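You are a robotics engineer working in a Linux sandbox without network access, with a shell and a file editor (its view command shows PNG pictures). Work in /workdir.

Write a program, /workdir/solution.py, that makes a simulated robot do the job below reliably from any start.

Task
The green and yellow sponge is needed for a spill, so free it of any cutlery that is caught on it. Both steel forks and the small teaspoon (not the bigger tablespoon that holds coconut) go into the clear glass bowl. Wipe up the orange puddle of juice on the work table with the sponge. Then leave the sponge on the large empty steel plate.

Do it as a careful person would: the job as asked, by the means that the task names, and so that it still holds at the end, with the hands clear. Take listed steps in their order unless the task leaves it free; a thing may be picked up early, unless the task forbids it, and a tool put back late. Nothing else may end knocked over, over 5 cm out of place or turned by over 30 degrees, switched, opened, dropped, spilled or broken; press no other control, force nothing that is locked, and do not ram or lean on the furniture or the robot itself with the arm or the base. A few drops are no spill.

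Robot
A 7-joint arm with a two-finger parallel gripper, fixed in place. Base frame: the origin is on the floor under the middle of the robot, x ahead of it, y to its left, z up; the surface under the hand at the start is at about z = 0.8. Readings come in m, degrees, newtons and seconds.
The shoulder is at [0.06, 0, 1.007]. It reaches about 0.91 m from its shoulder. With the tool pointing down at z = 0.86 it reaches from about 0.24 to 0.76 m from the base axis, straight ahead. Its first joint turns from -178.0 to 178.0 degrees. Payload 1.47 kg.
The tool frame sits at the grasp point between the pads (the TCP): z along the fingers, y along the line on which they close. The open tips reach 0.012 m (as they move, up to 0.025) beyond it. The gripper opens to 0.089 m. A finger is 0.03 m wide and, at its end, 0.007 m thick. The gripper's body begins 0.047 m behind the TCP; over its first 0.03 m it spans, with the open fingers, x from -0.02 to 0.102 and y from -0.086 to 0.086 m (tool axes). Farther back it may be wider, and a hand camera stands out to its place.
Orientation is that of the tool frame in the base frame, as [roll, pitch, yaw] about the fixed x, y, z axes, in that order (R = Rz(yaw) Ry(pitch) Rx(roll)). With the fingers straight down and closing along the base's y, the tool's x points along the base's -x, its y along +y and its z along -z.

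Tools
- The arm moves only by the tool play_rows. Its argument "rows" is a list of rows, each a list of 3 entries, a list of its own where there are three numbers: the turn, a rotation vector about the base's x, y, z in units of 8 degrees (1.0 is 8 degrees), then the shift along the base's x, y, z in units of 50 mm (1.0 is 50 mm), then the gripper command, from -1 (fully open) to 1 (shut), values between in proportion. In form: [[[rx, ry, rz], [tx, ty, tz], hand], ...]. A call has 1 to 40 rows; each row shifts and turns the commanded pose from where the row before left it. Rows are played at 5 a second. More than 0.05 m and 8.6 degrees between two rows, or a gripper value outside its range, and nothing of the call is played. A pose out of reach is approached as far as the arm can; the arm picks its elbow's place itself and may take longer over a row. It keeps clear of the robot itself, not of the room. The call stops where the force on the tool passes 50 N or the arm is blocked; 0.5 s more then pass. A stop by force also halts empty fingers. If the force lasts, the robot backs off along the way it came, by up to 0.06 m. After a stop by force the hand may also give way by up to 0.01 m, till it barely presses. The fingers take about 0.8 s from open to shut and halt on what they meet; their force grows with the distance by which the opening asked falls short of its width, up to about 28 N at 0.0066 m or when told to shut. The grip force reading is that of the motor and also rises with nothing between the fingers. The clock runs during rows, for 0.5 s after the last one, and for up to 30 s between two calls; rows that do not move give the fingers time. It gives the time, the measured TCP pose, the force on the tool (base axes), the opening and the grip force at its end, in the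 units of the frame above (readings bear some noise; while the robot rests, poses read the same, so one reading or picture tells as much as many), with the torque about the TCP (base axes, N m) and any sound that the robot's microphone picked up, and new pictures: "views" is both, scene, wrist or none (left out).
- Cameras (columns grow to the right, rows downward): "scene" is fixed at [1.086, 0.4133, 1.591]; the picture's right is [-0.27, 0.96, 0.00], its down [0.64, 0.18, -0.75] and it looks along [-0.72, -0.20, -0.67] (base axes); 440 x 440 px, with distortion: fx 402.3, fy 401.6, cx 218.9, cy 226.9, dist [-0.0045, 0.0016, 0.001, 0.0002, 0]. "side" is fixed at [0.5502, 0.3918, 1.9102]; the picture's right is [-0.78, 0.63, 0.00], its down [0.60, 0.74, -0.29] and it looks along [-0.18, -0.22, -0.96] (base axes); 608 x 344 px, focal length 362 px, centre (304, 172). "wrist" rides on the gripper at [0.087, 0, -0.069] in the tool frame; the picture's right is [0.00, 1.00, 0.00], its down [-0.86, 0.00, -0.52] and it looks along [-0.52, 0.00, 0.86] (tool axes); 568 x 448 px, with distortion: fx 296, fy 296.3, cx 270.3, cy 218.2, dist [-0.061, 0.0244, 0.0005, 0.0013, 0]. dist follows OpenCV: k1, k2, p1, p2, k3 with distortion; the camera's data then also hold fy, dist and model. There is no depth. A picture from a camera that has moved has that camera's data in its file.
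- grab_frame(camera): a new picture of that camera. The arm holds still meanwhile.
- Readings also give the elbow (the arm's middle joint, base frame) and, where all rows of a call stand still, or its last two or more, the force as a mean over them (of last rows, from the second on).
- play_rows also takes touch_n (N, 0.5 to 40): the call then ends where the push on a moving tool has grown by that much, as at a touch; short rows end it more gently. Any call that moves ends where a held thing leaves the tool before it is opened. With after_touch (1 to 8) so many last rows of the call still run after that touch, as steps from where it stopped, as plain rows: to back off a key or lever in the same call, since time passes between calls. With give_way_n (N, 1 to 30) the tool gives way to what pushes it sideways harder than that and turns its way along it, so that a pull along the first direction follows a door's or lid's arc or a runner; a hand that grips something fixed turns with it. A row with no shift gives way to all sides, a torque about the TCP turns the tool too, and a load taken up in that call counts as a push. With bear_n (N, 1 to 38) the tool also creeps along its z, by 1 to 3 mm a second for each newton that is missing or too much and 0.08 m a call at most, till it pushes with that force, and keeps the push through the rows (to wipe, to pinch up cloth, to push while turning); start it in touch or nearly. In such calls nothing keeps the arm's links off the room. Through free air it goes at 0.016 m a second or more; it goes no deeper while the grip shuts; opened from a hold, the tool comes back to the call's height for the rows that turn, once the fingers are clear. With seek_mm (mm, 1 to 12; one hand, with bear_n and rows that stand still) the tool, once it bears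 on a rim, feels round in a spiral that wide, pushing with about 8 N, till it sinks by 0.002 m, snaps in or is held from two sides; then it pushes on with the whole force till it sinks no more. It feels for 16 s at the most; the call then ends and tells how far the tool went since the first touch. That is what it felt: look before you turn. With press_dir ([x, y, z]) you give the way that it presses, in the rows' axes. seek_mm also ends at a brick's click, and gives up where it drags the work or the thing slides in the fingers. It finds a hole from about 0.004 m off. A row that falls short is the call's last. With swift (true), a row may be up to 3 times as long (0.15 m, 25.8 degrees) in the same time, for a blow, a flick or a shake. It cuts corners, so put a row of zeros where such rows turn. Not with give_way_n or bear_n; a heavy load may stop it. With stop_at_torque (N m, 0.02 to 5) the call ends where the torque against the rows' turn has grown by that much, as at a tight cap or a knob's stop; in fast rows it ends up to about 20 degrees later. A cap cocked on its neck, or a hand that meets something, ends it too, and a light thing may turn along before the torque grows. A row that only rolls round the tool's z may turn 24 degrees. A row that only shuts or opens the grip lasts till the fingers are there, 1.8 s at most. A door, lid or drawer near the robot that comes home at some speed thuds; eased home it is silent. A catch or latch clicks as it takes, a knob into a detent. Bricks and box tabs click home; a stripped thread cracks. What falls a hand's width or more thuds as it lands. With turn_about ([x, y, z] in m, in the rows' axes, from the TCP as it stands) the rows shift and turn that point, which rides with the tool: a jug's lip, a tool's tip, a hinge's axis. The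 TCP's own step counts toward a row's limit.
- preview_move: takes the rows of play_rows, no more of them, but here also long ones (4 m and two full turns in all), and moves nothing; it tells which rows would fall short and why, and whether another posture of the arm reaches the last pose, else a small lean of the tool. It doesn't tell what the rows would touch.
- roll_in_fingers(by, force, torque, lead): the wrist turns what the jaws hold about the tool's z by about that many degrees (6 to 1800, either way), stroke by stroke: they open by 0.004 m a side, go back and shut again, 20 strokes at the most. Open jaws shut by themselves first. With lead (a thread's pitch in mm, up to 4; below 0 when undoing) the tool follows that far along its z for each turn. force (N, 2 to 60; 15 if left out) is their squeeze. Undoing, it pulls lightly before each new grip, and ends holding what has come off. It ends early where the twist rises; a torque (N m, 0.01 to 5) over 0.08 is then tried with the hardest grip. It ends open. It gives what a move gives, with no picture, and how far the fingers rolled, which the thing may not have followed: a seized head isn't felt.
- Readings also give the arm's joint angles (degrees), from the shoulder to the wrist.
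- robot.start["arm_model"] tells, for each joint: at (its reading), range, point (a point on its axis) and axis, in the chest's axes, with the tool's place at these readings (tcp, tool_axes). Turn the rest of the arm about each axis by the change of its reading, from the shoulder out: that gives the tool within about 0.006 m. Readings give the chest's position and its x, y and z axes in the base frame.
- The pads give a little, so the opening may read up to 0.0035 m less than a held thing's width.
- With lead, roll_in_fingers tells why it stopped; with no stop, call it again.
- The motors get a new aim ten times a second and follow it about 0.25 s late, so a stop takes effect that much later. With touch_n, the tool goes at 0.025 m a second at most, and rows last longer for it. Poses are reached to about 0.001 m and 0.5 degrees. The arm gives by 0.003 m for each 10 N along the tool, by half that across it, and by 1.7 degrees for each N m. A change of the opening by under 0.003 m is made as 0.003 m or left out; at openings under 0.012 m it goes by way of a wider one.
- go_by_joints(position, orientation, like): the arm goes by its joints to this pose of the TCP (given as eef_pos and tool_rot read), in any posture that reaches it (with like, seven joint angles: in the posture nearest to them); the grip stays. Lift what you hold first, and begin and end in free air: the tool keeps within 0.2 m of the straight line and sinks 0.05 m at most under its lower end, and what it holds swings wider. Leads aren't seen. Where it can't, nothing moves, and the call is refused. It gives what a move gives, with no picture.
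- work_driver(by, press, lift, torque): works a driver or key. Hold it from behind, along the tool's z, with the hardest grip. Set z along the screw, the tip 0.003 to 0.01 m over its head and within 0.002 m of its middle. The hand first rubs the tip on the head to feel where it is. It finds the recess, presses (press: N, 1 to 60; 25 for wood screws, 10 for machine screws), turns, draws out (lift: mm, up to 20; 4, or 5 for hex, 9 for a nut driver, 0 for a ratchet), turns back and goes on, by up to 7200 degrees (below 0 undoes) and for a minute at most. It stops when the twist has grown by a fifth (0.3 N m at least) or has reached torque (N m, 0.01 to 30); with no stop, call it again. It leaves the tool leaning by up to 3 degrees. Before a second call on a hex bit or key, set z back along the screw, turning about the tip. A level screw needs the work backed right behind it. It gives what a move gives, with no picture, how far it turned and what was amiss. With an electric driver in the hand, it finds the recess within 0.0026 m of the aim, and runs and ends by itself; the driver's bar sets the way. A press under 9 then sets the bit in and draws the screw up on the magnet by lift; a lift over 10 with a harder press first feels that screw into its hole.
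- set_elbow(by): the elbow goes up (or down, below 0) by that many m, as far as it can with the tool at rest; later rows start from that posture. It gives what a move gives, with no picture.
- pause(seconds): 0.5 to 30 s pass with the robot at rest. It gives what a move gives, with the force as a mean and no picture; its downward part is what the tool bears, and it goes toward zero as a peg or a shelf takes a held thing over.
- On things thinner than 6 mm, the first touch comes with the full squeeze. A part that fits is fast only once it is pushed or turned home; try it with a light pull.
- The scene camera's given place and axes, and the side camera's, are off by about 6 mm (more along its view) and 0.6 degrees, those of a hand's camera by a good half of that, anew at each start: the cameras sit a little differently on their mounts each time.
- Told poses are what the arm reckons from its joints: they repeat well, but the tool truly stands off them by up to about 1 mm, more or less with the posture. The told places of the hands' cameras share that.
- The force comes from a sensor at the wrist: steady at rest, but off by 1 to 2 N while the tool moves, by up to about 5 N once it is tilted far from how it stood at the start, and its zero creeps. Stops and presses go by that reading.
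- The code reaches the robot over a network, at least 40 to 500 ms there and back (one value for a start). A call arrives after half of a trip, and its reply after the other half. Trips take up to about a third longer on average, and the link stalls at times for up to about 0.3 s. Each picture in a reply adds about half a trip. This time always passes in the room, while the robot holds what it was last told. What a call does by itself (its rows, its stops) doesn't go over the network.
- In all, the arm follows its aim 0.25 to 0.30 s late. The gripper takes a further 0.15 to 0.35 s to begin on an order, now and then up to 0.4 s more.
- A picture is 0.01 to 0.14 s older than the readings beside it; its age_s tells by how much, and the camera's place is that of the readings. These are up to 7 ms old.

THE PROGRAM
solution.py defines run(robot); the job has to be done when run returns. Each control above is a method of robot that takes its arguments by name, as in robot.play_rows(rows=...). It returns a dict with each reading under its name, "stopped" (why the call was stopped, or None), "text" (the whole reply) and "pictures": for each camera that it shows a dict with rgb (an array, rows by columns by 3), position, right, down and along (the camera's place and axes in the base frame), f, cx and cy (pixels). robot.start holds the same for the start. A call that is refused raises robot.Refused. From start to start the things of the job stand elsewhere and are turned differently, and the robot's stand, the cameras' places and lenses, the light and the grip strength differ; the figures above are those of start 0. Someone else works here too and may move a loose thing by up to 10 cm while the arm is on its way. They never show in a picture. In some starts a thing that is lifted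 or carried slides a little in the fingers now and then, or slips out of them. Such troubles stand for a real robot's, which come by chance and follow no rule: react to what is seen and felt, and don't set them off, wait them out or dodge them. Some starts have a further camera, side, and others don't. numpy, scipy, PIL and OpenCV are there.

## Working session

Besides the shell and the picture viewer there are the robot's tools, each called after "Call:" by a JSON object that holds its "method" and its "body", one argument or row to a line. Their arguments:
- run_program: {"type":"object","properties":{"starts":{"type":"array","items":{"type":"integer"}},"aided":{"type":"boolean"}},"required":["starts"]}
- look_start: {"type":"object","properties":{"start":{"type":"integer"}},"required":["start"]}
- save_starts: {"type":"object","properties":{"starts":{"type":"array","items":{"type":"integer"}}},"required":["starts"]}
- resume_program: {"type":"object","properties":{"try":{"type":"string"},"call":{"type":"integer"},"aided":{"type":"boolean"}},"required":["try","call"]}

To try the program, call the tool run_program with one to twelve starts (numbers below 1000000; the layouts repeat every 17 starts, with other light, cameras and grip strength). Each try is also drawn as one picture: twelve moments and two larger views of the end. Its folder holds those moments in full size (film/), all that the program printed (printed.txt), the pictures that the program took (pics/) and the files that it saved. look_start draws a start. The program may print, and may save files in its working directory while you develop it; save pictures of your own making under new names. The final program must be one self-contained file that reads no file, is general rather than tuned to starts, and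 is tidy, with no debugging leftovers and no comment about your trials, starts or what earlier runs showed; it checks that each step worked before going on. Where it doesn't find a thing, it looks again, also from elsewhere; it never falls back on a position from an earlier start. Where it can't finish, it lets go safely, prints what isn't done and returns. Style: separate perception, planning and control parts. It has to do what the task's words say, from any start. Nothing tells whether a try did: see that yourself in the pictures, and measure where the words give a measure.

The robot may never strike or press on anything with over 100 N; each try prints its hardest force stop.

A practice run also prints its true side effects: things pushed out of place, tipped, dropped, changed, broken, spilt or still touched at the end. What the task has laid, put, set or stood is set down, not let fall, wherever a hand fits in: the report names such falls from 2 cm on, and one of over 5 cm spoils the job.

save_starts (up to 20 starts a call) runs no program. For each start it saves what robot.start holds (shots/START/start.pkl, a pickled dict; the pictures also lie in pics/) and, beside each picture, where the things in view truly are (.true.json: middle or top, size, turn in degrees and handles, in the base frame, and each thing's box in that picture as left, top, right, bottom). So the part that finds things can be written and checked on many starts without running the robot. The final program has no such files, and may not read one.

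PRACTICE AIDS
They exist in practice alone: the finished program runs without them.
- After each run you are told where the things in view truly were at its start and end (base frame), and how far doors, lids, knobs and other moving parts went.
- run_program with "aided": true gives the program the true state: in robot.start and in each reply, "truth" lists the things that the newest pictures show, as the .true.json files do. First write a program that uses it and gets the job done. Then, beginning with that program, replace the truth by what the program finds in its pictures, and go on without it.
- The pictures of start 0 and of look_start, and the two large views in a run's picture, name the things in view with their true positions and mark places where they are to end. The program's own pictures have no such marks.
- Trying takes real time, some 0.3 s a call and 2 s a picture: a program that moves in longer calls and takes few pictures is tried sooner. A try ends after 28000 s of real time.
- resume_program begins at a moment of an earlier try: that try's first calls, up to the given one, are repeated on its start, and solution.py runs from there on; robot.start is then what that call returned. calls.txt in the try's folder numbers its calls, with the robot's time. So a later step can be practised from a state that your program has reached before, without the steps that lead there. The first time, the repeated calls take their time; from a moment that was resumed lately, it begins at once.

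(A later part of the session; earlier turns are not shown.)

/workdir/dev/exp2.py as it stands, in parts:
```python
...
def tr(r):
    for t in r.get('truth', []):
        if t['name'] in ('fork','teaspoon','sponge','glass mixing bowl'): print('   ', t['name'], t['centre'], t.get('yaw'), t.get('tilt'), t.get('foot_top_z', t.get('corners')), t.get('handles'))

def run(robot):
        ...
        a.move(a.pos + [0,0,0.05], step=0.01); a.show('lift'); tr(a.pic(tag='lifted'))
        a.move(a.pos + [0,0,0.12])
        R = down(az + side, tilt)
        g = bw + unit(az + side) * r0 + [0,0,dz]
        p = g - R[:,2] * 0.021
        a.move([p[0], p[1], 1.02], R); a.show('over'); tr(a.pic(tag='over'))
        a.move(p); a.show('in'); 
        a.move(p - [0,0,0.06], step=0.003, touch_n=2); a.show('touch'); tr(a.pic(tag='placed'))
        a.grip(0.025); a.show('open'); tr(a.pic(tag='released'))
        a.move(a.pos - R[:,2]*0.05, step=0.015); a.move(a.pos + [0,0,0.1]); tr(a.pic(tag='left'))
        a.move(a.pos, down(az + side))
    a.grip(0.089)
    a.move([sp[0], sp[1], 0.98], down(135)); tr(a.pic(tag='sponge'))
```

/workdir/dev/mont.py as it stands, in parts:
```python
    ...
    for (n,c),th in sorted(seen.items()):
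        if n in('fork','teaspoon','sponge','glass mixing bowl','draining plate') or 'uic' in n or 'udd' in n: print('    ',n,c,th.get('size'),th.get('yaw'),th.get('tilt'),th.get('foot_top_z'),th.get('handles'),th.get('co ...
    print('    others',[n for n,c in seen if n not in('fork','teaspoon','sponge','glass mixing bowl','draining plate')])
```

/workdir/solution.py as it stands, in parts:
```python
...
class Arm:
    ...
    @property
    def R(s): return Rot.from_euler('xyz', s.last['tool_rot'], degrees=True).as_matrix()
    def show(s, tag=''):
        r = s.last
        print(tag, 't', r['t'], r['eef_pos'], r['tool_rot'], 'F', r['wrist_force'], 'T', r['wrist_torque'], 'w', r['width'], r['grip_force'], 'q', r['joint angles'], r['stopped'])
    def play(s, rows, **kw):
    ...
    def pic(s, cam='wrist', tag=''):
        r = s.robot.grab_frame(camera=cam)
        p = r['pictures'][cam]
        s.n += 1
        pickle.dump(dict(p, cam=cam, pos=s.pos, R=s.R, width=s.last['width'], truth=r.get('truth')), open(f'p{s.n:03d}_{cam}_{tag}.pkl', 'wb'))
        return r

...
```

View /workdir/dev/g.png

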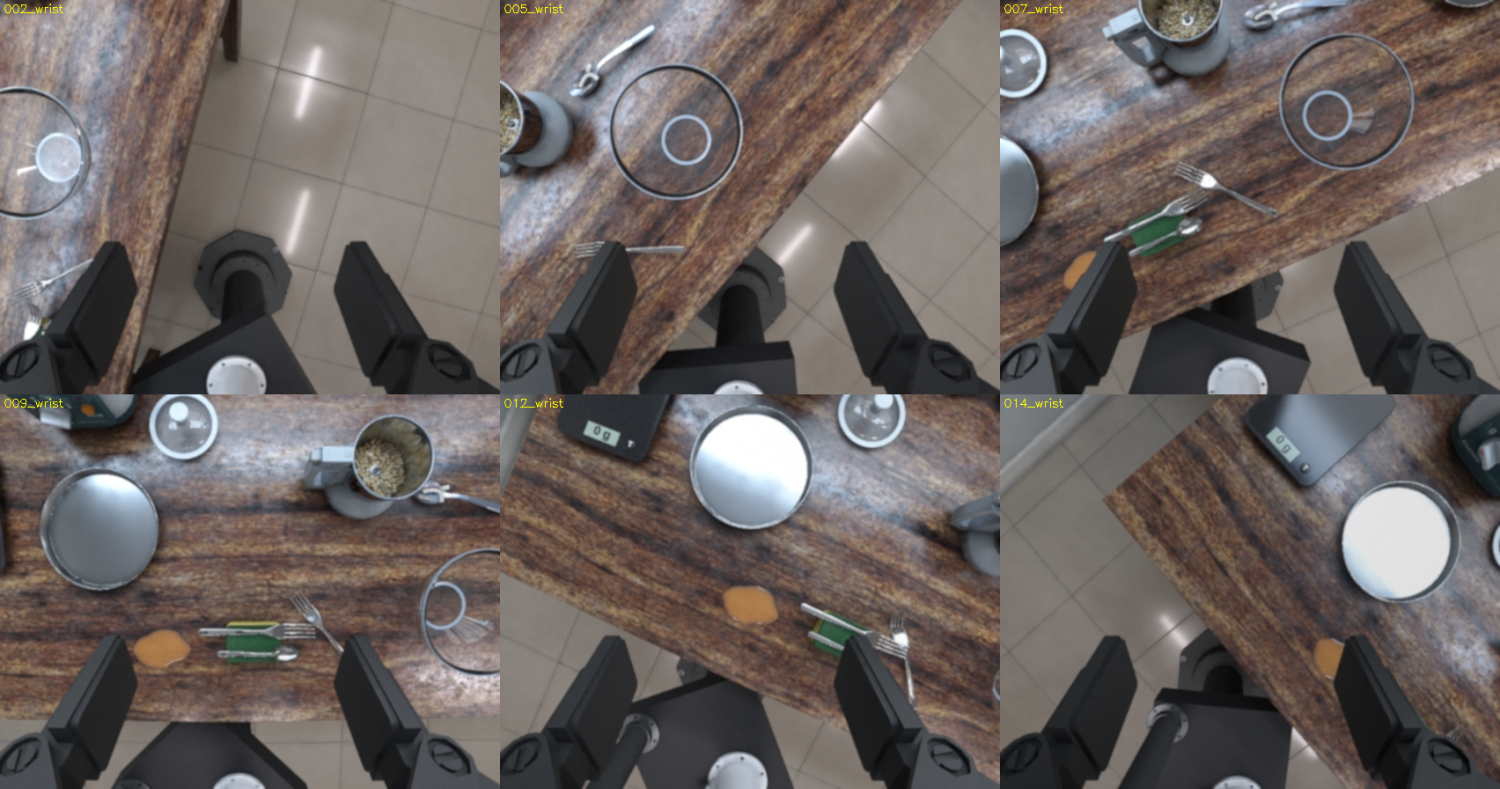

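```bash
cd /workdir; cat > dev/aided.py <<'E'
import numpy as np, pickle
from scipy.spatial.transform import Rotation as Rot
SH = np.array([0.06, 0, 0]); UP = np.array([0, 0, 1.0])
def unit(d): return np.array([np.cos(np.radians(d)), np.sin(np.radians(d)), 0])
def wrap(a): return (a + 180) % 360 - 180
def azim(p): return np.degrees(np.arctan2(p[1], p[0] - 0.06))
FLIP = np.diag([1., -1., -1.])
def att(h, p=0.0, r=0.0): return Rot.from_euler('ZYX', [h, -p, r], degrees=True).as_matrix() @ FLIP
LOG = open('log.txt', 'w')
def log(*a): print(*a, file=LOG, flush=True)
class Arm:
    def __init__(s, robot):
        s.robot = robot; s.last = robot.start; s.hand = -1.0; s.n = 0; s.known = {}
    @property
    def pos(s): return np.array(s.last['eef_pos'], float)
    @property
    def R(s): return Rot.from_euler('xyz', s.last['tool_rot'], degrees=True).as_matrix()
    def angles(s):
        h, p, r = Rot.from_matrix(s.R @ FLIP).as_euler('ZYX', degrees=True)
        g = azim(s.pos) - s.last['joint angles'][6]
        return np.array([g + wrap(h - g), -p, r])
    def show(s, tag=''):
        r = s.last
        log(tag, 't', r['t'], r['eef_pos'], s.angles().round(), 'F', r['wrist_force'], 'T', r['wrist_torque'], 'w', r['width'], r['grip_force'], (r['stopped'] or '')[:70], [l for l in r['text'].split('\n') if 'ound' in l or 'heard' in l])
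    def play(s, rows, **kw):
        for i in range(0, len(rows), 40):
            s.last = s.robot.play_rows(rows=rows[i:i+40], **kw)
            if s.last['stopped']:
                if 'touch_n' not in kw or 'changed by' not in s.last['stopped']: s.show('STOP'); log(s.last['stopped'])
                break
        return s.last
    def move(s, pos, ang=None, step=0.04, turn=7.0, **kw):
        d = np.array(pos) - s.pos; a0 = s.angles()
        a1 = a0 if ang is None else np.array([azim(pos) + wrap(ang[0] - azim(pos)), ang[1], 0])
        n = int(max(1, np.ceil(np.linalg.norm(d)/step), np.ceil(np.linalg.norm(a1-a0)/turn)))
        Rs = [att(*(a0 + (a1-a0)*k/n)) for k in range(n+1)]
        return s.play([[(Rot.from_matrix(b @ a.T).as_rotvec(degrees=True)/8).tolist(), (d/n/0.05).tolist(), s.hand] for a, b in zip(Rs, Rs[1:])], **kw)
    def grip(s, width):
        s.hand = float(np.clip(1 - 2*width/0.089, -1, 1))
        return s.play([[[0,0,0],[0,0,0],s.hand]]*2)
    def pic(s, tag='', cam='wrist'):
        r = s.robot.grab_frame(camera=cam)
        s.n += 1
        pickle.dump(dict(r['pictures'][cam], cam=cam, pos=s.pos, R=s.R, width=s.last['width'], truth=r.get('truth')), open(f'p{s.n:03d}_{tag}.pkl', 'wb'))
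        s.update(r, tag)
        return r
    def update(s, r, tag):
        T = [t for t in r['truth'] if t['name'] in ('fork', 'teaspoon', 'sponge', 'glass mixing bowl', 'draining plate')]
        forks = [t for t in T if t['name'] == 'fork']
        for t in T:
            n = t['name']
            if n == 'fork':
                if len(forks) == 2: n += str(int(t is forks[1]))
                elif 'fork0' in s.known: n = min(('fork0', 'fork1'), key=lambda k: np.linalg.norm(np.subtract(s.known[k]['centre'], t['centre'])) if k != s.cur else 0.06)
                else: continue
            if n not in s.known or np.linalg.norm(np.subtract(s.known[n]['centre'], t['centre'])) > 0.0025:
                loc = (s.R.T @ (np.array(t['centre']) - s.pos) * 1000).round()
                log('    ', s.n, tag, n, t['centre'], t.get('yaw'), t.get('tilt'), 'tool', loc, '' if n == s.cur or n not in s.known else 'MOVED from %s' % s.known[n]['centre'])
            s.known[n] = t
    cur = None

def run(robot):
    a = Arm(robot); a.update(robot.start, 'start'); K = a.known
    a0 = azim(K['sponge']['centre'])
    stations = [(a0 + d, r) for d, r in zip((-60, -45, -28, -12, 4, 20, 36, 50), (0.40, 0.56, 0.38, 0.56, 0.38, 0.56, 0.38, 0.54))]
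    if azim(a.pos) > a0: stations.reverse()
    a.grip(0.012)
    for i, (az, r) in enumerate(stations):
        p = SH + unit(az)*r + UP*1.17
        if i == 0: a.last = robot.go_by_joints(position=p.tolist(), orientation=Rot.from_matrix(att(az, 31)).as_euler('xyz', degrees=True).tolist(), like=[az, -30, 0, 120, 0, 60, 0])
        else: a.move(p, (az, 31))
        a.pic('survey')
    def C(n): return np.array(K[n]['centre'])
    def inbowl(n): return np.linalg.norm((C(n) - C('glass mixing bowl'))[:2]) < 0.07
    order = sorted(('fork0', 'fork1'), key=lambda n: -C(n)[2]); order.insert(1, 'teaspoon')
    for n, side in zip(order, (-38, 0, 38)):
        for attempt in range(4):
            if inbowl(n): break
            log('==', n, attempt); a.cur = None
            def gp(): return C(n) - unit(K[n]['yaw'])*0.015, K[n]['yaw'] + 180
            a.move([*a.pos[:2], max(a.pos[2], 1.0)])
            a.grip(0.026)
            for tag, h in (('hover', 0.19), ('near', 0.075)):
                for k in range(3):
                    g, hd = gp()
                    a.move(g + UP*h, (hd, 0)); a.pic(tag)
                    if np.linalg.norm(gp()[0] - g) < 0.004: break
            a.cur = n
            a.move(g + UP*0.028, (hd, 0), step=0.005, touch_n=3); a.pic('low')
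            a.move(g + UP*0.005, step=0.001, touch_n=1.5); a.show('touch')
            a.play([[[0,0,0],[0,0,0.0015/0.05],a.hand]])
            a.grip(0); a.show('grip'); a.pic('gripped')
            a.move(a.pos + UP*0.04, step=0.01); a.show('lift'); a.pic('lifted')
            if a.last['width'] < 0.001: continue
            a.move([*a.pos[:2], 0.98], step=0.025)
            if a.last['width'] < 0.001 or a.last['stopped']: a.pic('lost'); a.pic('lost', 'scene'); continue
            tilt, r0, z0 = (25, 0.034, 0.842) if n == 'teaspoon' else (33, 0.046, 0.872)
            for k in range(3):
                b = C('glass mixing bowl'); hd = azim(b) + side
                p = np.array([b[0], b[1], z0]) + unit(hd)*r0 - att(hd, tilt)[:, 2]*0.017
                a.move([p[0], p[1], 1.0], (hd, tilt), step=0.025); a.show('over'); a.pic('over')
                if np.linalg.norm(C('glass mixing bowl') - b) < 0.004 or a.last['width'] < 0.001: break
            if a.last['width'] < 0.001 or a.last['stopped']: a.pic('lost', 'scene'); continue
            a.move(p + UP*0.03, step=0.005, touch_n=3); a.pic('in')
            a.move(p - UP*0.02, step=0.002, touch_n=2); a.show('touch %.3f' % p[2]); a.pic('placed')
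            a.grip(0.022); a.show('open'); a.pic('released')
            a.move(a.pos - a.R[:,2]*0.04, step=0.015); a.move([*a.pos[:2], 1.02]); a.cur = None; a.pic('left')
    for attempt in range(4):
        log('== sponge', attempt); a.cur = None
        a.move([*a.pos[:2], max(a.pos[2], 1.0)]); a.grip(0.089)
        def gp():
            c = np.array(K['sponge']['corners'])[:, :2]; e = max((c[1]-c[0], c[2]-c[1]), key=np.linalg.norm)
            hd = np.degrees(np.arctan2(e[1], e[0])); az = azim(C('sponge'))
            return C('sponge'), az + (hd - az + 90) % 180 - 90
        for tag, h in (('sphover', 0.19), ('spnear', 0.075)):
            for k in range(3):
                g, hd = gp()
                a.move(g + UP*h, (hd, 0)); a.pic(tag)
                if np.linalg.norm(gp()[0] - g) < 0.004: break
        if attempt == 0:
            e = unit(135 if a0 > 25 else 90); pd = g + e*0.148 + np.cross(UP, e)*0.015
            a.move([*a.pos[:2], 0.95]); look = np.array([pd[0], pd[1], 0.97]) - unit(hd)*0.07; lang = (hd, 12); a.move(look, lang); a.pic('puddle')
            g, hd = gp(); a.move(g + UP*0.075, (hd, 0))
        a.cur = 'sponge'
        a.move([g[0], g[1], 0.834], (hd, 0), step=0.005, touch_n=3)
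        a.grip(0.045); a.show('grip'); a.move(a.pos + UP*0.07, step=0.015); a.show('lift'); a.pic('splift')
        if a.last['grip_force'] < 2: continue
        a.move(look, lang, step=0.025); a.pic('puddle')
        if a.last['grip_force'] < 2: continue
        u, v = e, np.cross(UP, e); hd = np.degrees(np.arctan2(e[1], e[0])); hd = azim(pd) + (hd - azim(pd) + 90) % 180 - 90
        s = pd - u*0.05 - v*0.02
        a.move([s[0], s[1], 0.86], (hd, 0), step=0.025)
        a.move([s[0], s[1], 0.825], step=0.002, touch_n=3); a.show('touch')
        for seg in (u*0.1, v*0.02, -u*0.1, v*0.02, u*0.1):
            m = int(np.ceil(np.linalg.norm(seg)/0.008)); a.play([[[0,0,0], (seg/m/0.05).tolist(), a.hand]]*m, bear_n=5); a.show('wipe')
        a.move(a.pos + UP*0.06, step=0.015); a.move(look, lang, step=0.025); a.pic('wiped')
        if a.last['grip_force'] < 2: continue
        for tag, h in (('plhover', 0.98), ('plnear', 0.89)):
            for k in range(3):
                b = C('draining plate'); hd = azim(b) - 60
                a.move([b[0], b[1], h], (hd, 0), step=0.025); a.pic(tag)
                if np.linalg.norm(C('draining plate') - b) < 0.004: break
        if a.last['grip_force'] < 2: continue
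        a.move([b[0], b[1], 0.825], step=0.003, touch_n=2); a.show('touch')
        a.grip(0.08); a.move(a.pos + UP*0.16); a.pic('end')
        break
E
cp dev/aided.py solution.py
```

```text
(no output)
```

Call:
{"method": "run_program", "body": {
  "starts": [1,2,3,6,8,9],
  "aided": true
}}

```text
start 1: the program ran to its end; ended at 244 s after 171 calls; force stops 0; side effects: none; picture: runs/007_start1/film.png
truly, at the start (base frame, m): fork middle [0.364, 0.333, 0.838], turned -45.0 degrees; glass mixing bowl middle [0.663, 0.007, 0.844], turned 34.0 degrees; teaspoon middle [0.34, 0.303, 0.838], turned -45.0 degrees; fork middle [0.592, 0.535, 0.811], turned -119.0 degrees; sponge middle [0.347, 0.318, 0.816]; draining plate middle [0.338, 0.564, 0.809], turned -126.0 degrees; kitchen scale tare button middle [0.114, 0.758, 0.819], slid to -0.0 (shut 0.0, open 0.002); pulse button middle [0.43, 0.758, 0.874], slid to -0.0 (shut 0.0, open 0.004); speed dial middle [0.389, 0.792, 0.868], turned to 0.0 degrees (shut 0.0, open 135.0)
truly, at the end (base frame, m): fork middle [0.69, -0.022, 0.859], turned 138.0 degrees; glass mixing bowl middle [0.663, 0.007, 0.844], turned 34.0 degrees; teaspoon middle [0.681, 0.007, 0.835], turned -180.0 degrees; fork middle [0.592, 0.535, 0.811], turned -119.0 degrees; sponge middle [0.337, 0.564, 0.82]; draining plate middle [0.338, 0.564, 0.809], turned -126.0 degrees; pulse button middle [0.43, 0.758, 0.874], slid to -0.0 (shut 0.0, open 0.004); speed dial middle [0.389, 0.792, 0.868], turned to 0.0 degrees (shut 0.0, open 135.0); grinder jar lid middle [0.53, 0.672, 0.823], turned -45.0 degrees; lid latch middle [0.614, 0.452, 0.904], slid to 0.0 (shut 0.0, open 0.009); drive coupler middle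 [0.473, 0.856, 0.954], turned to -0.0 degrees (shut 0.0, open 360.0); mixer grinder middle [0.472, 0.855, 0.876], turned -45.0 degrees; kitchen scale tare button middle [0.114, 0.758, 0.819], slid to -0.0 (shut 0.0, open 0.002); grinder jar middle [0.665, 0.399, 0.856], turned -45.0 degrees; kitchen scale middle [0.13, 0.859, 0.809], turned -42.0 degrees; jar spindle middle [0.681, 0.383, 0.831], turned to 0.0 degrees (shut 0.0, open 360.0)
truly, parts that move: kitchen scale tare button slides from 0 (shut) to 2 (open) mm: -0 at the start, -0 to -0 on the way, -0 at the end; pulse button slides from 0 (shut) to 4 (open) mm: -0 at the start, -0 to -0 on the way, -0 at the end; speed dial turns from 0 (shut) to 135 (open) degrees: 0 at the start, 0 to 0 on the way, 0 at the end; lid latch slides from 0 (shut) to 9 (open) mm: 0 at the start, 0 to 0 on the way, 0 at the end; drive coupler turns from 0 (shut) to 360 (open) degrees: -0 at the start, -0 to -0 on the way, -0 at the end; jar spindle turns from 0 (shut) to 360 (open) degrees: -0 at the start, -0 to -0 on the way, 0 at the end

start 2: the program ran to its end; ended at 235 s after 143 calls; force stops 0; side effects: none; picture: runs/007_start2/film.png
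truly, at the start (base frame, m): fork middle [0.329, 0.297, 0.838], turned -45.0 degrees; glass mixing bowl middle [0.565, -0.033, 0.844], turned -179.0 degrees; teaspoon middle [0.305, 0.268, 0.838], turned -45.0 degrees; fork middle [0.245, 0.345, 0.811], turned 47.0 degrees; sponge middle [0.311, 0.283, 0.816]; draining plate middle [0.288, 0.583, 0.809], turned -46.0 degrees
truly, at the end (base frame, m): fork middle [0.589, -0.067, 0.859], turned 135.0 degrees; glass mixing bowl middle [0.565, -0.033, 0.844], turned -179.0 degrees; teaspoon middle [0.582, -0.032, 0.834], turned -180.0 degrees; fork middle [0.589, -0.016, 0.863], turned -147.0 degrees; sponge middle [0.289, 0.583, 0.82]; draining plate middle [0.288, 0.583, 0.809], turned -46.0 degrees; speed dial middle [0.354, 0.757, 0.868], turned to 0.0 degrees (shut 0.0, open 135.0); grinder jar lid middle [0.495, 0.636, 0.823], turned -45.0 degrees; drive coupler middle [0.438, 0.82, 0.954], turned to -0.0 degrees (shut 0.0, open 360.0); mixer grinder middle [0.437, 0.819, 0.876], turned -45.0 degrees; kitchen scale tare button middle [0.079, 0.723, 0.819], slid to -0.0 (shut 0.0, open 0.002); lid latch middle [0.578, 0.416, 0.904], slid to 0.0 (shut 0.0, open 0.009); kitchen scale middle [0.095, 0.824, 0.809], turned -42.0 degrees; cumin bowl middle [0.665, 0.643, 0.811], turned -45.0 degrees; water tumbler middle [0.647, 0.767, 0.848], turned -45.0 degrees; grinder jar middle [0.63, 0.364, 0.856], turned -45.0 degrees
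truly, parts that move: kitchen scale tare button slides from 0 (shut) to 2 (open) mm: -0 at the start, -0 to -0 on the way, -0 at the end; pulse button slides from 0 (shut) to 4 (open) mm: -0 at the start, -0 to -0 on the way, -0 at the end; speed dial turns from 0 (shut) to 135 (open) degrees: 0 at the start, 0 to 0 on the way, 0 at the end; drive coupler turns from 0 (shut) to 360 (open) degrees: -0 at the start, -0 to -0 on the way, -0 at the end; lid latch slides from 0 (shut) to 9 (open) mm: 0 at the start, 0 to 0 on the way, 0 at the end; jar spindle turns from 0 (shut) to 360 (open) degrees: -0 at the start, -0 to -0 on the way, -0 at the end

start 3: the program ran to its end; ended at 193 s after 129 calls; force stops 0; side effects: none; picture: runs/007_start3/film.png
truly, at the start (base frame, m): fork middle [0.364, 0.333, 0.838], turned -45.0 degrees; glass mixing bowl middle [0.606, 0.179, 0.844], turned 46.0 degrees; teaspoon middle [0.34, 0.303, 0.838], turned -45.0 degrees; fork middle [0.456, 0.261, 0.811], turned 46.0 degrees; sponge middle [0.347, 0.318, 0.816]; draining plate middle [0.297, 0.651, 0.809], turned -45.0 degrees
truly, at the end (base frame, m): fork middle [0.644, 0.169, 0.859], turned 158.0 degrees; glass mixing bowl middle [0.606, 0.179, 0.844], turned 46.0 degrees; teaspoon middle [0.622, 0.19, 0.834], turned -157.0 degrees; fork middle [0.625, 0.204, 0.863], turned -124.0 degrees; sponge middle [0.296, 0.651, 0.82]; draining plate middle [0.297, 0.651, 0.809], turned -45.0 degrees; speed dial middle [0.389, 0.792, 0.868], turned to 0.0 degrees (shut 0.0, open 135.0); kitchen scale tare button middle [0.114, 0.758, 0.819], slid to -0.0 (shut 0.0, open 0.002); drive coupler middle [0.473, 0.856, 0.954], turned to -0.0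 degrees (shut 0.0, open 360.0); grinder jar lid middle [0.53, 0.672, 0.823], turned -45.0 degrees; mixer grinder middle [0.472, 0.855, 0.876], turned -45.0 degrees; kitchen scale middle [0.13, 0.859, 0.809], turned -42.0 degrees; lid latch middle [0.614, 0.451, 0.904], slid to 0.0 (shut 0.0, open 0.009); water tumbler middle [0.682, 0.803, 0.848], turned -45.0 degrees; cumin bowl middle [0.7, 0.679, 0.811], turned -45.0 degrees
truly, parts that move: kitchen scale tare button slides from 0 (shut) to 2 (open) mm: -0 at the start, -0 to -0 on the way, -0 at the end; speed dial turns from 0 (shut) to 135 (open) degrees: 0 at the start, 0 to 0 on the way, 0 at the end; lid latch slides from 0 (shut) to 9 (open) mm: 0 at the start, 0 to 0 on the way, 0 at the end; drive coupler turns from 0 (shut) to 360 (open) degrees: -0 at the start, -0 to -0 on the way, -0 at the end; pulse button slides from 0 (shut) to 4 (open) mm: -0 at the start, -0 to -0 on the way, -0 at the end; jar spindle turns from 0 (shut) to 360 (open) degrees: -0 at the start, -0 to -0 on the way, -0 at the end

start 6: the program ran to its end; ended at 211 s after 131 calls; force stops 0; side effects: none; picture: runs/007_start6/film.png
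truly, at the start (base frame, m): fork middle [0.364, 0.333, 0.838], turned -45.0 degrees; glass mixing bowl middle [0.651, 0.071, 0.844], turned -145.0 degrees; teaspoon middle [0.34, 0.303, 0.838], turned -45.0 degrees; fork middle [0.635, 0.289, 0.811], turned -47.0 degrees; sponge middle [0.347, 0.318, 0.816]; draining plate middle [0.404, 0.511, 0.809], turned -138.0 degrees
truly, at the end (base frame, m): fork middle [0.681, 0.042, 0.86], turned 145.0 degrees; glass mixing bowl middle [0.651, 0.071, 0.844], turned -145.0 degrees; teaspoon middle [0.667, 0.075, 0.833], turned -169.0 degrees; fork middle [0.67, 0.093, 0.863], turned -134.0 degrees; sponge middle [0.406, 0.51, 0.82]; draining plate middle [0.404, 0.511, 0.809], turned -138.0 degrees; lid latch middle [0.614, 0.451, 0.904], slid to 0.0 (shut 0.0, open 0.009); grinder jar lid middle [0.53, 0.672, 0.823], turned -45.0 degrees; pulse button middle [0.43, 0.758, 0.874], slid to -0.0 (shut 0.0, open 0.004); speed dial middle [0.389, 0.792, 0.868], turned to 0.0 degrees (shut 0.0, open 135.0); grinder jar middle [0.665, 0.399, 0.856], turned -45.0 degrees; jar spindle middle [0.681, 0.383, 0.831], turned to -0.0 degrees (shut 0.0, open 360.0); drive coupler middle [0.473, 0.856, 0.954], turned to -0.0 degrees (shut 0.0, open 360.0); mixer grinder middle [0.472, 0.855, 0.876], turned -45.0 degrees; cumin bowl middle [0.7, 0.679, 0.811], turned -45.0 degrees; kitchen scale tare button middle [0.114, 0.758, 0.819], slid to -0.0 (shut 0.0, open 0.002)
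truly, parts that move: lid latch slides from 0 (shut) to 9 (open) mm: 0 at the start, 0 to 0 on the way, 0 at the end; jar spindle turns from 0 (shut) to 360 (open) degrees: -0 at the start, -0 to -0 on the way, -0 at the end; pulse button slides from 0 (shut) to 4 (open) mm: -0 at the start, -0 to -0 on the way, -0 at the end; speed dial turns from 0 (shut) to 135 (open) degrees: 0 at the start, 0 to 0 on the way, 0 at the end; drive coupler turns from 0 (shut) to 360 (open) degrees: -0 at the start, -0 to -0 on the way, -0 at the end; kitchen scale tare button slides from 0 (shut) to 2 (open) mm: -0 at the start, -0 to -0 on the way, -0 at the end

start 8: the program ran to its end; ended at 200 s after 129 calls; force stops 0; side effects: none; picture: runs/007_start8/film.png
truly, at the start (base frame, m): fork middle [0.393, -0.023, 0.838], turned -90.0 degrees; glass mixing bowl middle [0.322, -0.306, 0.844], turned -19.0 degrees; teaspoon middle [0.355, -0.026, 0.838], turned -90.0 degrees; fork middle [0.696, -0.027, 0.811], turned 160.0 degrees; sponge middle [0.37, -0.02, 0.816]; draining plate middle [0.543, 0.276, 0.809], turned 164.0 degrees; lid latch middle [0.653, -0.115, 0.904], slid to 0.0 (shut 0.0, open 0.009); grinder jar middle [0.652, -0.188, 0.856], turned -90.0 degrees; jar spindle middle [0.652, -0.211, 0.831], turned to -0.0 degrees (shut 0.0, open 360.0)
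truly, at the end (base frame, m): fork middle [0.316, -0.346, 0.859], turned 88.0 degrees; glass mixing bowl middle [0.322, -0.306, 0.844], turned -19.0 degrees; teaspoon middle [0.336, -0.317, 0.834], turned 138.0 degrees; fork middle [0.351, -0.311, 0.864], turned 168.0 degrees; sponge middle [0.543, 0.277, 0.82]; draining plate middle [0.543, 0.276, 0.809], turned 164.0 degrees; speed dial middle [0.735, 0.285, 0.868], turned to 0.0 degrees (shut 0.0, open 135.0); pulse button middle [0.74, 0.231, 0.874], slid to -0.0 (shut 0.0, open 0.004); kitchen scale tare button middle [0.517, 0.455, 0.819], slid to -0.0 (shut 0.0, open 0.002); drive coupler middle [0.84, 0.27, 0.954], turned to -0.0 degrees (shut 0.0, open 360.0); kitchen scale middle [0.6, 0.515, 0.809], turned -87.0 degrees; mixer grinder middle [0.838, 0.27, 0.876], turned -90.0 degrees; grinder jar lid middle [0.75, 0.1, 0.823], turned -90.0 degrees; lid latch middle [0.653, -0.115, 0.904], slid to 0.0 (shut 0.0, open 0.009)
truly, parts that move: lid latch slides from 0 (shut) to 9 (open) mm: 0 at the start, 0 to 0 on the way, 0 at the end; jar spindle turns from 0 (shut) to 360 (open) degrees: -0 at the start, -0 to -0 on the way, -0 at the end; pulse button slides from 0 (shut) to 4 (open) mm: -0 at the start, -0 to -0 on the way, -0 at the end; drive coupler turns from 0 (shut) to 360 (open) degrees: -0 at the start, -0 to -0 on the way, -0 at the end; speed dial turns from 0 (shut) to 135 (open) degrees: 0 at the start, 0 to 0 on the way, 0 at the end; kitchen scale tare button slides from 0 (shut) to 2 (open) mm: -0 at the start, -0 to -0 on the way, -0 at the end

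start 9: the program ran to its end; ended at 203 s after 143 calls; force stops 0; side effects: none; picture: runs/007_start9/film.png
truly, at the start (base frame, m): fork middle [0.393, 0.027, 0.838], turned -90.0 degrees; glass mixing bowl middle [0.286, -0.41, 0.844], turned 90.0 degrees; teaspoon middle [0.355, 0.024, 0.838], turned -90.0 degrees; fork middle [0.47, -0.157, 0.811], turned 126.0 degrees; sponge middle [0.37, 0.03, 0.816]; draining plate middle [0.53, 0.282, 0.809], turned -85.0 degrees; lid latch middle [0.653, -0.065, 0.904], slid to 0.0 (shut 0.0, open 0.009); grinder jar middle [0.652, -0.138, 0.856], turned -90.0 degrees; jar spindle middle [0.652, -0.161, 0.831], turned to -0.0 degrees (shut 0.0, open 360.0); coconut slice middle [0.624, -0.278, 0.806], turned -101.0 degrees; coconut slice middle [0.629, -0.289, 0.811], turned -102.0 degrees; coconut slice middle [0.64, -0.29, 0.808], turned -101.0 degrees
truly, at the end (base frame, m): fork middle [0.279, -0.45, 0.859], turned 90.0 degrees; glass mixing bowl middle [0.286, -0.41, 0.844], turned 90.0 degrees; teaspoon middle [0.293, -0.425, 0.834], turned 111.0 degrees; fork middle [0.317, -0.425, 0.866], turned 159.0 degrees; sponge middle [0.528, 0.283, 0.82]; draining plate middle [0.53, 0.282, 0.809], turned -85.0 degrees; pulse button middle [0.74, 0.281, 0.874], slid to -0.0 (shut 0.0, open 0.004); speed dial middle [0.735, 0.335, 0.868], turned to 0.0 degrees (shut 0.0, open 135.0); kitchen scale tare button middle [0.517, 0.505, 0.819], slid to -0.0 (shut 0.0, open 0.002); drive coupler middle [0.84, 0.32, 0.954], turned to -0.0 degrees (shut 0.0, open 360.0); grinder jar lid middle [0.75, 0.15, 0.823], turned -90.0 degrees; mixer grinder middle [0.838, 0.32, 0.876], turned -90.0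 degrees; kitchen scale middle [0.6, 0.565, 0.809], turned -87.0 degrees; lid latch middle [0.653, -0.065, 0.904], slid to 0.0 (shut 0.0, open 0.009)
truly, parts that move: lid latch slides from 0 (shut) to 9 (open) mm: 0 at the start, 0 to 0 on the way, 0 at the end; jar spindle turns from 0 (shut) to 360 (open) degrees: -0 at the start, -0 to -0 on the way, -0 at the end; pulse button slides from 0 (shut) to 4 (open) mm: -0 at the start, -0 to -0 on the way, -0 at the end; drive coupler turns from 0 (shut) to 360 (open) degrees: -0 at the start, -0 to -0 on the way, -0 at the end; speed dial turns from 0 (shut) to 135 (open) degrees: 0 at the start, 0 to 0 on the way, 0 at the end; kitchen scale tare button slides from 0 (shut) to 2 (open) mm: -0 at the start, -0 to -0 on the way, -0 at the end
```

```bash
cd /workdir; for s in 1 2 3 6 8 9; do echo "#### $s"; grep -e '^==' -e MOVED -e STOP -e stopped -e 'lost' runs/007_start$s/log.txt | cut -c1-200 | head -24; done; echo; grep -A16 '== fork1 0' runs/007_start1/log.txt | cut -c1-200;
```

```text
#### 1
== fork0 0
touch t 38.3 [0.3538, 0.3441, 0.8558] [135.   0.  -0.] F [0.3, -0.3, 0.8] T [-0.02, 0.06, 0.02] w 0.0259 0.2 stopped in row 13: the force on the tool changed by as much as was ask []
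     12 gripped teaspoon [0.347, 0.311, 0.842] -48.0 21 tool [-18. -28.  15.] MOVED from [0.34, 0.303, 0.838]
     12 gripped sponge [0.349, 0.322, 0.819] None None tool [-12. -19.  38.] MOVED from [0.347, 0.318, 0.816]
     13 lifted teaspoon [0.344, 0.31, 0.838] -50.0 12 tool [-16. -31.  59.] MOVED from [0.347, 0.311, 0.842]
     13 lifted sponge [0.347, 0.322, 0.816] None None tool [-10. -20.  81.] MOVED from [0.349, 0.322, 0.819]
touch 0.886 t 59.2 [0.6912, -0.017, 0.8878] [-38.  33.   0.] F [-0.7, -0.1, -0.5] T [-0.05, -0.27, 0.06] w 0.0089 28.0 stopped in row 18: the force on the tool changed by as much as was ask []
== teaspoon 0
touch t 79.0 [0.3339, 0.3222, 0.8566] [130.  -0.  -0.] F [0.4, -0.3, 0.6] T [-0.01, 0.04, 0.01] w 0.0255 0.1 stopped in row 12: the force on the tool changed by as much as was ask []
touch 0.857 t 97.7 [0.689, 0.0061, 0.875] [ 1. 25. -0.] F [-1.2, 0.0, -1.1] T [-0.02, -0.24, 0.01] w 0.0078 28.1 stopped in row 9: the force on the tool changed by as much as was aske []
     27 released fork0 [0.691, -0.022, 0.859] 138.0 39 tool [-6. 28. 15.] MOVED from [0.694, -0.017, 0.859]
== fork1 0
== fork1 1
touch t 155.2 [0.6332, 0.401, 0.9357] [33. 12.  2.] F [-0.1, -0.7, -0.6] T [0.08, -0.04, 0.04] w 0.0259 0.0 stopped in row 5: the force on the tool changed by as much as was aske []
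== fork1 2
touch t 171.4 [0.634, 0.4034, 0.9361] [32. 13.  3.] F [-0.2, -0.4, -0.1] T [0.04, -0.07, 0.02] w 0.0259 0.0 stopped in row 4: the force on the tool changed by as much as was aske []
== fork1 3
touch t 185.0 [0.6337, 0.4068, 0.9366] [30. 13.  3.] F [-0.7, -0.6, 1.0] T [0.07, -0.01, 0.05] w 0.0259 0.4 stopped in row 20: the force on the tool changed by as much as was ask []
== sponge 0
touch t 214.2 [0.2819, 0.3952, 0.8381] [135.  -0.   0.] F [0.5, 0.0, 2.0] T [-0.06, 0.05, 0.02] w 0.0477 6.6 stopped in row 14: the force on the tool changed by as much as was ask []
touch t 240.3 [0.3381, 0.5646, 0.8438] [ 4. -0. -0.] F [0.5, -0.1, 0.6] T [0.01, 0.1, 0.01] w 0.0474 6.5 stopped in row 18: the force on the tool changed by as much as was ask []
#### 2
== fork0 0
touch t 41.1 [0.3184, 0.308, 0.8563] [135.  -0.  -0.] F [0.2, 0.0, 1.0] T [0.01, 0.04, -0.01] w 0.0259 0.1 stopped in row 13: the force on the tool changed by as much as was ask []
     12 gripped teaspoon [0.306, 0.273, 0.838] -50.0 10 tool [-16. -33.  19.] MOVED from [0.305, 0.268, 0.838]
     12 gripped sponge [0.313, 0.286, 0.816] None None tool [-12. -19.  41.] MOVED from [0.311, 0.283, 0.816]
touch 0.886 t 62.2 [0.5927, -0.0571, 0.8868] [-42.  33.   0.] F [0.2, -0.1, 0.0] T [0.03, 0.01, 0.0] w 0.0089 21.6 stopped in row 17: the force on the tool changed by as much as was ask []
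== teaspoon 0
touch t 84.0 [0.2961, 0.2842, 0.8565] [130.  -0.   0.] F [0.1, 0.4, 1.6] T [0.0, 0.02, -0.01] w 0.0259 0.1 stopped in row 13: the force on the tool changed by as much as was ask []
touch 0.857 t 105.3 [0.5913, -0.0354, 0.8623] [-4. 25.  0.] F [-0.8, 0.3, -0.1] T [-0.04, -0.04, -0.03] w 0.0076 21.8 stopped in row 14: the force on the tool changed by as much as was ask []
     27 released fork0 [0.587, -0.067, 0.859] 134.0 39 tool [-4. 32.  2.] MOVED from [0.592, -0.061, 0.858]
== fork1 0
touch t 129.0 [0.2349, 0.3357, 0.8252] [227.  -0.  -0.] F [-0.1, 0.2, 0.5] T [-0.01, 0.0, -0.01] w 0.0265 0.1 stopped in row 16: the force on the tool changed by as much as was ask []
== fork1 1
touch t 147.8 [0.295, 0.3869, 0.8252] [223.  -0.   0.] F [0.3, -0.1, 0.7] T [0.0, 0.03, -0.01] w 0.0259 0.1 stopped in row 16: the force on the tool changed by as much as was ask []
touch 0.886 t 170.1 [0.5959, -0.0122, 0.8857] [35. 33. -0.] F [0.2, 0.1, -0.2] T [0.0, 0.04, 0.0] w 0.0089 22.4 stopped in row 17: the force on the tool changed by as much as was ask []
== sponge 0
touch t 204.0 [0.2471, 0.3589, 0.8382] [135.  -0.  -0.] F [0.7, 0.5, 2.4] T [-0.07, 0.06, 0.0] w 0.0464 6.8 stopped in row 14: the force on the tool changed by as much as was ask []
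touch t 231.2 [0.2882, 0.5831, 0.8431] [8. 0. 0.] F [0.1, -0.1, 1.5] T [-0.04, 0.01, -0.01] w 0.0473 6.4 stopped in row 18: the force on the tool changed by as much as was ask []
#### 3
== fork0 0
touch t 34.2 [0.3539, 0.3445, 0.8555] [135.   0.   0.] F [-0.1, 0.0, 1.4] T [-0.02, -0.01, 0.0] w 0.0265 0.0 stopped in row 13: the force on the tool changed by as much as was ask []
     13 lifted teaspoon [0.337, 0.301, 0.838] -46.0 9 tool [-18. -42.  59.] MOVED from [0.339, 0.303, 0.838]
touch 0.886 t 53.2 [0.6416, 0.1678, 0.8921] [-20.  33.  -0.] F [-1.1, 0.2, 1.6] T [0.0, 0.02, 0.0] w 0.0027 24.8 stopped in row 14: the force on the tool changed by as much as was ask []
== teaspoon 0
touch t 72.6 [0.3265, 0.3125, 0.8552] [134.  -0.  -0.] F [-0.1, -0.1, 1.4] T [-0.02, -0.01, -0.01] w 0.0259 0.1 stopped in row 14: the force on the tool changed by as much as was ask []
     22 gripped sponge [0.351, 0.321, 0.816] None None tool [-11.  24.  41.] MOVED from [0.344, 0.317, 0.816]
touch 0.857 t 91.2 [0.6314, 0.187, 0.8623] [18. 25.  0.] F [-0.2, 0.5, 1.1] T [-0.11, 0.05, -0.05] w 0.0076 28.1 stopped in row 14: the force on the tool changed by as much as was ask []
     27 released fork0 [0.64, 0.158, 0.859] 153.0 39 tool [-3. 30.  2.] MOVED from [0.642, 0.164, 0.858]
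== fork1 0
touch t 113.0 [0.4455, 0.2491, 0.8232] [-134.   -0.   -0.] F [-0.6, -0.2, 0.3] T [0.01, -0.07, 0.0] w 0.0265 0.1 stopped in row 20: the force on the tool changed by as much as was ask []
touch 0.886 t 133.5 [0.6274, 0.2083, 0.8837] [56. 33.  1.] F [-0.2, 0.4, 0.9] T [-0.13, 0.03, -0.04] w 0.0089 27.2 stopped in row 18: the force on the tool changed by as much as was ask []
     36 placed fork0 [0.645, 0.169, 0.859] 158.0 38 tool [-32.  37.   8.] MOVED from [0.64, 0.158, 0.859]
     36 placed teaspoon [0.622, 0.19, 0.834] -156.0 24 tool [-42.   6.  32.] MOVED from [0.623, 0.185, 0.834]
== sponge 0
touch t 163.6 [0.2855, 0.3946, 0.8387] [135.  -0.  -0.] F [0.3, -0.1, 2.5] T [-0.05, 0.0, -0.01] w 0.0473 6.6 stopped in row 13: the force on the tool changed by as much as was ask []
touch t 189.4 [0.2966, 0.6506, 0.8455] [10. -0.  0.] F [0.2, 0.4, 0.9] T [-0.04, 0.01, -0.01] w 0.0473 5.9 stopped in row 17: the force on the tool changed by as much as was ask []
#### 6
== fork0 0
touch t 39.8 [0.3535, 0.3446, 0.8566] [135.  -0.   0.] F [0.2, 0.0, 1.2] T [-0.02, 0.05, 0.01] w 0.0258 0.2 stopped in row 12: the force on the tool changed by as much as was ask []
     12 gripped teaspoon [0.344, 0.309, 0.84] -49.0 16 tool [-19. -31.  18.] MOVED from [0.34, 0.303, 0.838]
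     12 gripped sponge [0.349, 0.322, 0.818] None None tool [-13. -18.  40.] MOVED from [0.347, 0.318, 0.816]
touch 0.886 t 61.5 [0.6834, 0.0514, 0.887] [-31.  33.  -0.] F [0.4, -0.2, -0.3] T [0.05, 0.09, -0.01] w 0.0092 27.7 stopped in row 18: the force on the tool changed by as much as was ask []
== teaspoon 0
touch t 83.8 [0.3324, 0.3207, 0.8569] [130.  -0.   0.] F [-0.1, 0.0, 1.1] T [-0.01, 0.0, 0.01] w 0.0255 0.0 stopped in row 12: the force on the tool changed by as much as was ask []
touch 0.857 t 104.5 [0.6776, 0.074, 0.8641] [ 7. 25. -0.] F [-0.7, 0.1, -0.2] T [0.0, 0.06, 0.01] w 0.0075 28.5 stopped in row 13: the force on the tool changed by as much as was ask []
     27 released fork0 [0.679, 0.042, 0.859] 144.0 39 tool [-5. 32.  4.] MOVED from [0.682, 0.048, 0.858]
== fork1 0
     30 near fork1 [0.597, 0.246, 0.811] -44.0 0 tool [-20. -57.  74.] MOVED from [0.635, 0.289, 0.811]
touch t 127.4 [0.587, 0.2556, 0.8261] [136.  -0.   0.] F [0.1, 0.1, 0.6] T [-0.03, 0.04, 0.02] w 0.0258 0.0 stopped in row 15: the force on the tool changed by as much as was ask []
touch 0.886 t 146.9 [0.6777, 0.0979, 0.8864] [45. 33.  0.] F [0.5, 0.5, -0.7] T [-0.06, 0.03, 0.03] w 0.0088 27.8 stopped in row 18: the force on the tool changed by as much as was ask []
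== sponge 0
touch t 179.5 [0.2825, 0.395, 0.8385] [135.  -0.   0.] F [0.3, 0.1, 2.1] T [-0.07, 0.06, 0.01] w 0.0459 6.6 stopped in row 14: the force on the tool changed by as much as was ask []
touch t 207.4 [0.4043, 0.5116, 0.8437] [-4.  0. -0.] F [0.4, 0.3, 1.0] T [-0.07, 0.08, 0.0] w 0.0459 7.0 stopped in row 18: the force on the tool changed by as much as was ask []
#### 8
== fork0 0
touch t 38.2 [0.3942, -0.0082, 0.856] [90. -0.  0.] F [-0.2, 0.1, 1.2] T [0.0, 0.01, 0.0] w 0.0264 0.7 stopped in row 13: the force on the tool changed by as much as was ask []
     12 gripped teaspoon [0.363, -0.025, 0.841] -94.0 17 tool [-17. -30.  17.] MOVED from [0.355, -0.026, 0.838]
     12 gripped sponge [0.375, -0.019, 0.818] None None tool [-11. -18.  39.] MOVED from [0.37, -0.02, 0.816]
     13 lifted teaspoon [0.36, -0.024, 0.838] -94.0 10 tool [-16. -33.  60.] MOVED from [0.363, -0.025, 0.841]
     13 lifted sponge [0.373, -0.019, 0.816] None None tool [-11. -20.  82.] MOVED from [0.375, -0.019, 0.818]
touch 0.886 t 58.9 [0.3231, -0.3441, 0.8856] [-88.  33.  -0.] F [0.3, -0.3, 0.3] T [-0.02, 0.03, -0.02] w 0.0088 28.3 stopped in row 18: the force on the tool changed by as much as was ask []
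== teaspoon 0
touch t 80.9 [0.3615, -0.0092, 0.8567] [86.  0.  0.] F [0.0, -0.2, 1.0] T [0.02, 0.02, 0.01] w 0.0256 0.1 stopped in row 12: the force on the tool changed by as much as was ask []
     22 gripped sponge [0.382, -0.022, 0.816] None None tool [-11.  22.  42.] MOVED from [0.373, -0.019, 0.816]
     23 lifted sponge [0.377, -0.021, 0.816] None None tool [-12.  17.  82.] MOVED from [0.382, -0.022, 0.816]
touch 0.857 t 101.1 [0.3391, -0.3269, 0.862] [-49.  25.  -0.] F [-0.6, 0.8, 0.0] T [-0.02, -0.02, 0.01] w 0.0076 27.7 stopped in row 16: the force on the tool changed by as much as was ask []
     27 released fork0 [0.313, -0.346, 0.859] 88.0 39 tool [-4. 32.  2.] MOVED from [0.321, -0.345, 0.859]
== fork1 0
touch t 121.0 [0.7096, -0.0312, 0.8256] [-20.  -0.   0.] F [-0.2, 0.0, 0.4] T [0.01, 0.01, 0.01] w 0.0264 0.4 stopped in row 16: the force on the tool changed by as much as was ask []
touch 0.886 t 140.8 [0.3578, -0.3123, 0.8845] [-12.  33.   0.] F [-0.1, 0.2, 0.0] T [-0.01, 0.01, 0.0] w 0.0088 28.1 stopped in row 19: the force on the tool changed by as much as was ask []
     36 placed fork0 [0.316, -0.346, 0.859] 88.0 39 tool [-42.  41.   3.] MOVED from [0.313, -0.346, 0.859]
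     36 placed teaspoon [0.336, -0.317, 0.834] 138.0 23 tool [-44.   9.  31.] MOVED from [0.332, -0.32, 0.834]
== sponge 0
touch t 170.8 [0.3821, 0.0768, 0.8394] [90.  0.  0.] F [0.2, -0.1, 1.9] T [-0.03, 0.03, 0.01] w 0.0467 6.5 stopped in row 13: the force on the tool changed by as much as was ask []
touch t 196.8 [0.5425, 0.2766, 0.8443] [-31.  -0.   0.] F [0.1, 0.2, 1.3] T [-0.04, 0.01, 0.0] w 0.0467 6.1 stopped in row 18: the force on the tool changed by as much as was ask []
#### 9
== fork0 0
touch t 33.3 [0.3936, 0.0427, 0.8562] [90.  0. -1.] F [0.2, 0.0, 0.6] T [0.0, 0.04, 0.01] w 0.0262 0.1 stopped in row 13: the force on the tool changed by as much as was ask []
STOP t 37.8 [0.3924, 0.0422, 0.8976] [90.  0. -1.] F [0.1, 0.4, -0.2] T [-0.06, 0.01, 0.0] w 0.0 19.9 stopped in row 5: the held thing left the tool; the commanded pose is  []
stopped in row 5: the held thing left the tool; the commanded pose is now the measured one
lift t 37.8 [0.3924, 0.0422, 0.8976] [90.  0. -1.] F [0.1, 0.4, -0.2] T [-0.06, 0.01, 0.0] w 0.0 19.9 stopped in row 5: the held thing left the tool; the commanded pose is  []
     13 lifted teaspoon [0.374, 0.023, 0.838] -100.0 7 tool [-19. -19.  59.] MOVED from [0.355, 0.024, 0.838]
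== fork0 1
     14 hover teaspoon [0.378, 0.022, 0.838] -102.0 14 tool [-19. -26. 185.] MOVED from [0.374, 0.023, 0.838]
touch t 49.3 [0.4093, 0.0205, 0.8553] [56. -0. -0.] F [0.4, 0.1, 0.9] T [-0.01, 0.03, 0.01] w 0.0258 0.1 stopped in row 9: the force on the tool changed by as much as was aske []
touch 0.886 t 68.6 [0.2803, -0.4466, 0.8906] [-99.  33.  -0.] F [0.8, 0.3, -1.3] T [-0.08, 0.14, -0.04] w 0.003 23.5 stopped in row 15: the force on the tool changed by as much as was ask []
== teaspoon 0
touch t 89.2 [0.3834, 0.0375, 0.8561] [75. -0.  0.] F [0.3, 0.1, 1.6] T [-0.04, 0.05, 0.0] w 0.0258 0.1 stopped in row 12: the force on the tool changed by as much as was ask []
touch 0.857 t 107.8 [0.2989, -0.4343, 0.8715] [-61.  25.  -0.] F [0.9, 1.5, -0.3] T [-0.14, 0.15, -0.1] w 0.0076 26.4 stopped in row 10: the force on the tool changed by as much as was ask []
     32 released fork0 [0.278, -0.453, 0.86] 91.0 39 tool [-0. 28. 15.] MOVED from [0.284, -0.449, 0.858]
== fork1 0
touch t 125.2 [0.4785, -0.169, 0.8246] [-54.  -0.  -0.] F [0.0, 0.3, 0.7] T [-0.03, 0.04, 0.0] w 0.0262 0.6 stopped in row 16: the force on the tool changed by as much as was ask []
touch 0.886 t 143.4 [0.3198, -0.425, 0.887] [-23.  33.   0.] F [0.7, 1.7, -1.0] T [-0.22, 0.08, -0.18] w 0.0087 25.8 stopped in row 17: the force on the tool changed by as much as was ask []
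     41 placed fork0 [0.278, -0.45, 0.859] 90.0 39 tool [-39.  39.   8.] MOVED from [0.276, -0.452, 0.86]
     41 placed teaspoon [0.293, -0.425, 0.834] 111.0 25 tool [-49.  11.  31.] MOVED from [0.291, -0.427, 0.834]
== sponge 0
touch t 173.8 [0.378, 0.1284, 0.8397] [90. -0.  0.] F [0.2, -0.3, 2.4] T [-0.03, 0.07, 0.0] w 0.0475 6.5 stopped in row 14: the force on the tool changed by as much as was ask []
touch t 199.9 [0.5302, 0.2818, 0.8446] [-29.   0.   0.] F [0.6, 0.3, 1.8] T [-0.05, 0.11, 0.0] w 0.0471 5.5 stopped in row 18: the force on the tool changed by as much as was ask []

== fork1 0
touch t 134.9 [0.6333, 0.3903, 0.9505] [35. 11.  2.] F [0.0, 0.1, -0.5] T [-0.01, -0.03, 0.02] w 0.0263 0.0  []
grip t 137.4 [0.6334, 0.3895, 0.9513] [35. 11.  2.] F [0.1, -0.2, -0.6] T [0.04, -0.01, 0.03] w 0.0 20.7  []
lift t 138.4 [0.6341, 0.3889, 0.9561] [35. 11.  2.] F [-0.2, -0.5, -0.7] T [0.08, -0.06, 0.03] w 0.0 21.0  []
== fork1 1
touch t 155.2 [0.6332, 0.401, 0.9357] [33. 12.  2.] F [-0.1, -0.7, -0.6] T [0.08, -0.04, 0.04] w 0.0259 0.0 stopped in row 5: the force on the tool changed by as much as was aske []
grip t 157.6 [0.6329, 0.4011, 0.9365] [33. 12.  2.] F [0.2, -0.7, -1.1] T [0.11, -0.01, 0.04] w 0.0 22.4  []
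lift t 158.6 [0.6338, 0.4001, 0.9411] [33. 12.  2.] F [0.0, -0.1, -0.8] T [0.02, -0.04, 0.02] w 0.0 22.5  []
== fork1 2
touch t 171.4 [0.634, 0.4034, 0.9361] [32. 13.  3.] F [-0.2, -0.4, -0.1] T [0.04, -0.07, 0.02] w 0.0259 0.0 stopped in row 4: the force on the tool changed by as much as was aske []
grip t 173.8 [0.6339, 0.4036, 0.9371] [31. 13.  3.] F [-0.1, 0.0, -0.7] T [0.0, -0.05, 0.02] w 0.0 22.7  []
lift t 174.8 [0.6352, 0.403, 0.9389] [31. 13.  3.] F [-0.2, -0.3, -0.8] T [0.05, -0.07, 0.02] w 0.0 22.8  []
== fork1 3
touch t 185.0 [0.6337, 0.4068, 0.9366] [30. 13.  3.] F [-0.7, -0.6, 1.0] T [0.07, -0.01, 0.05] w 0.0259 0.4 stopped in row 20: the force on the tool changed by as much as was ask []
grip t 187.5 [0.6343, 0.4073, 0.9368] [30. 14.  3.] F [-0.1, 0.1, -0.7] T [0.0, -0.04, 0.02] w 0.0 22.7  []
lift t 188.4 [0.6346, 0.4061, 0.941] [30. 14.  3.] F [0.0, 0.0, -0.6] T [0.0, -0.03, 0.03] w 0.0 22.1  []
== sponge 0
```

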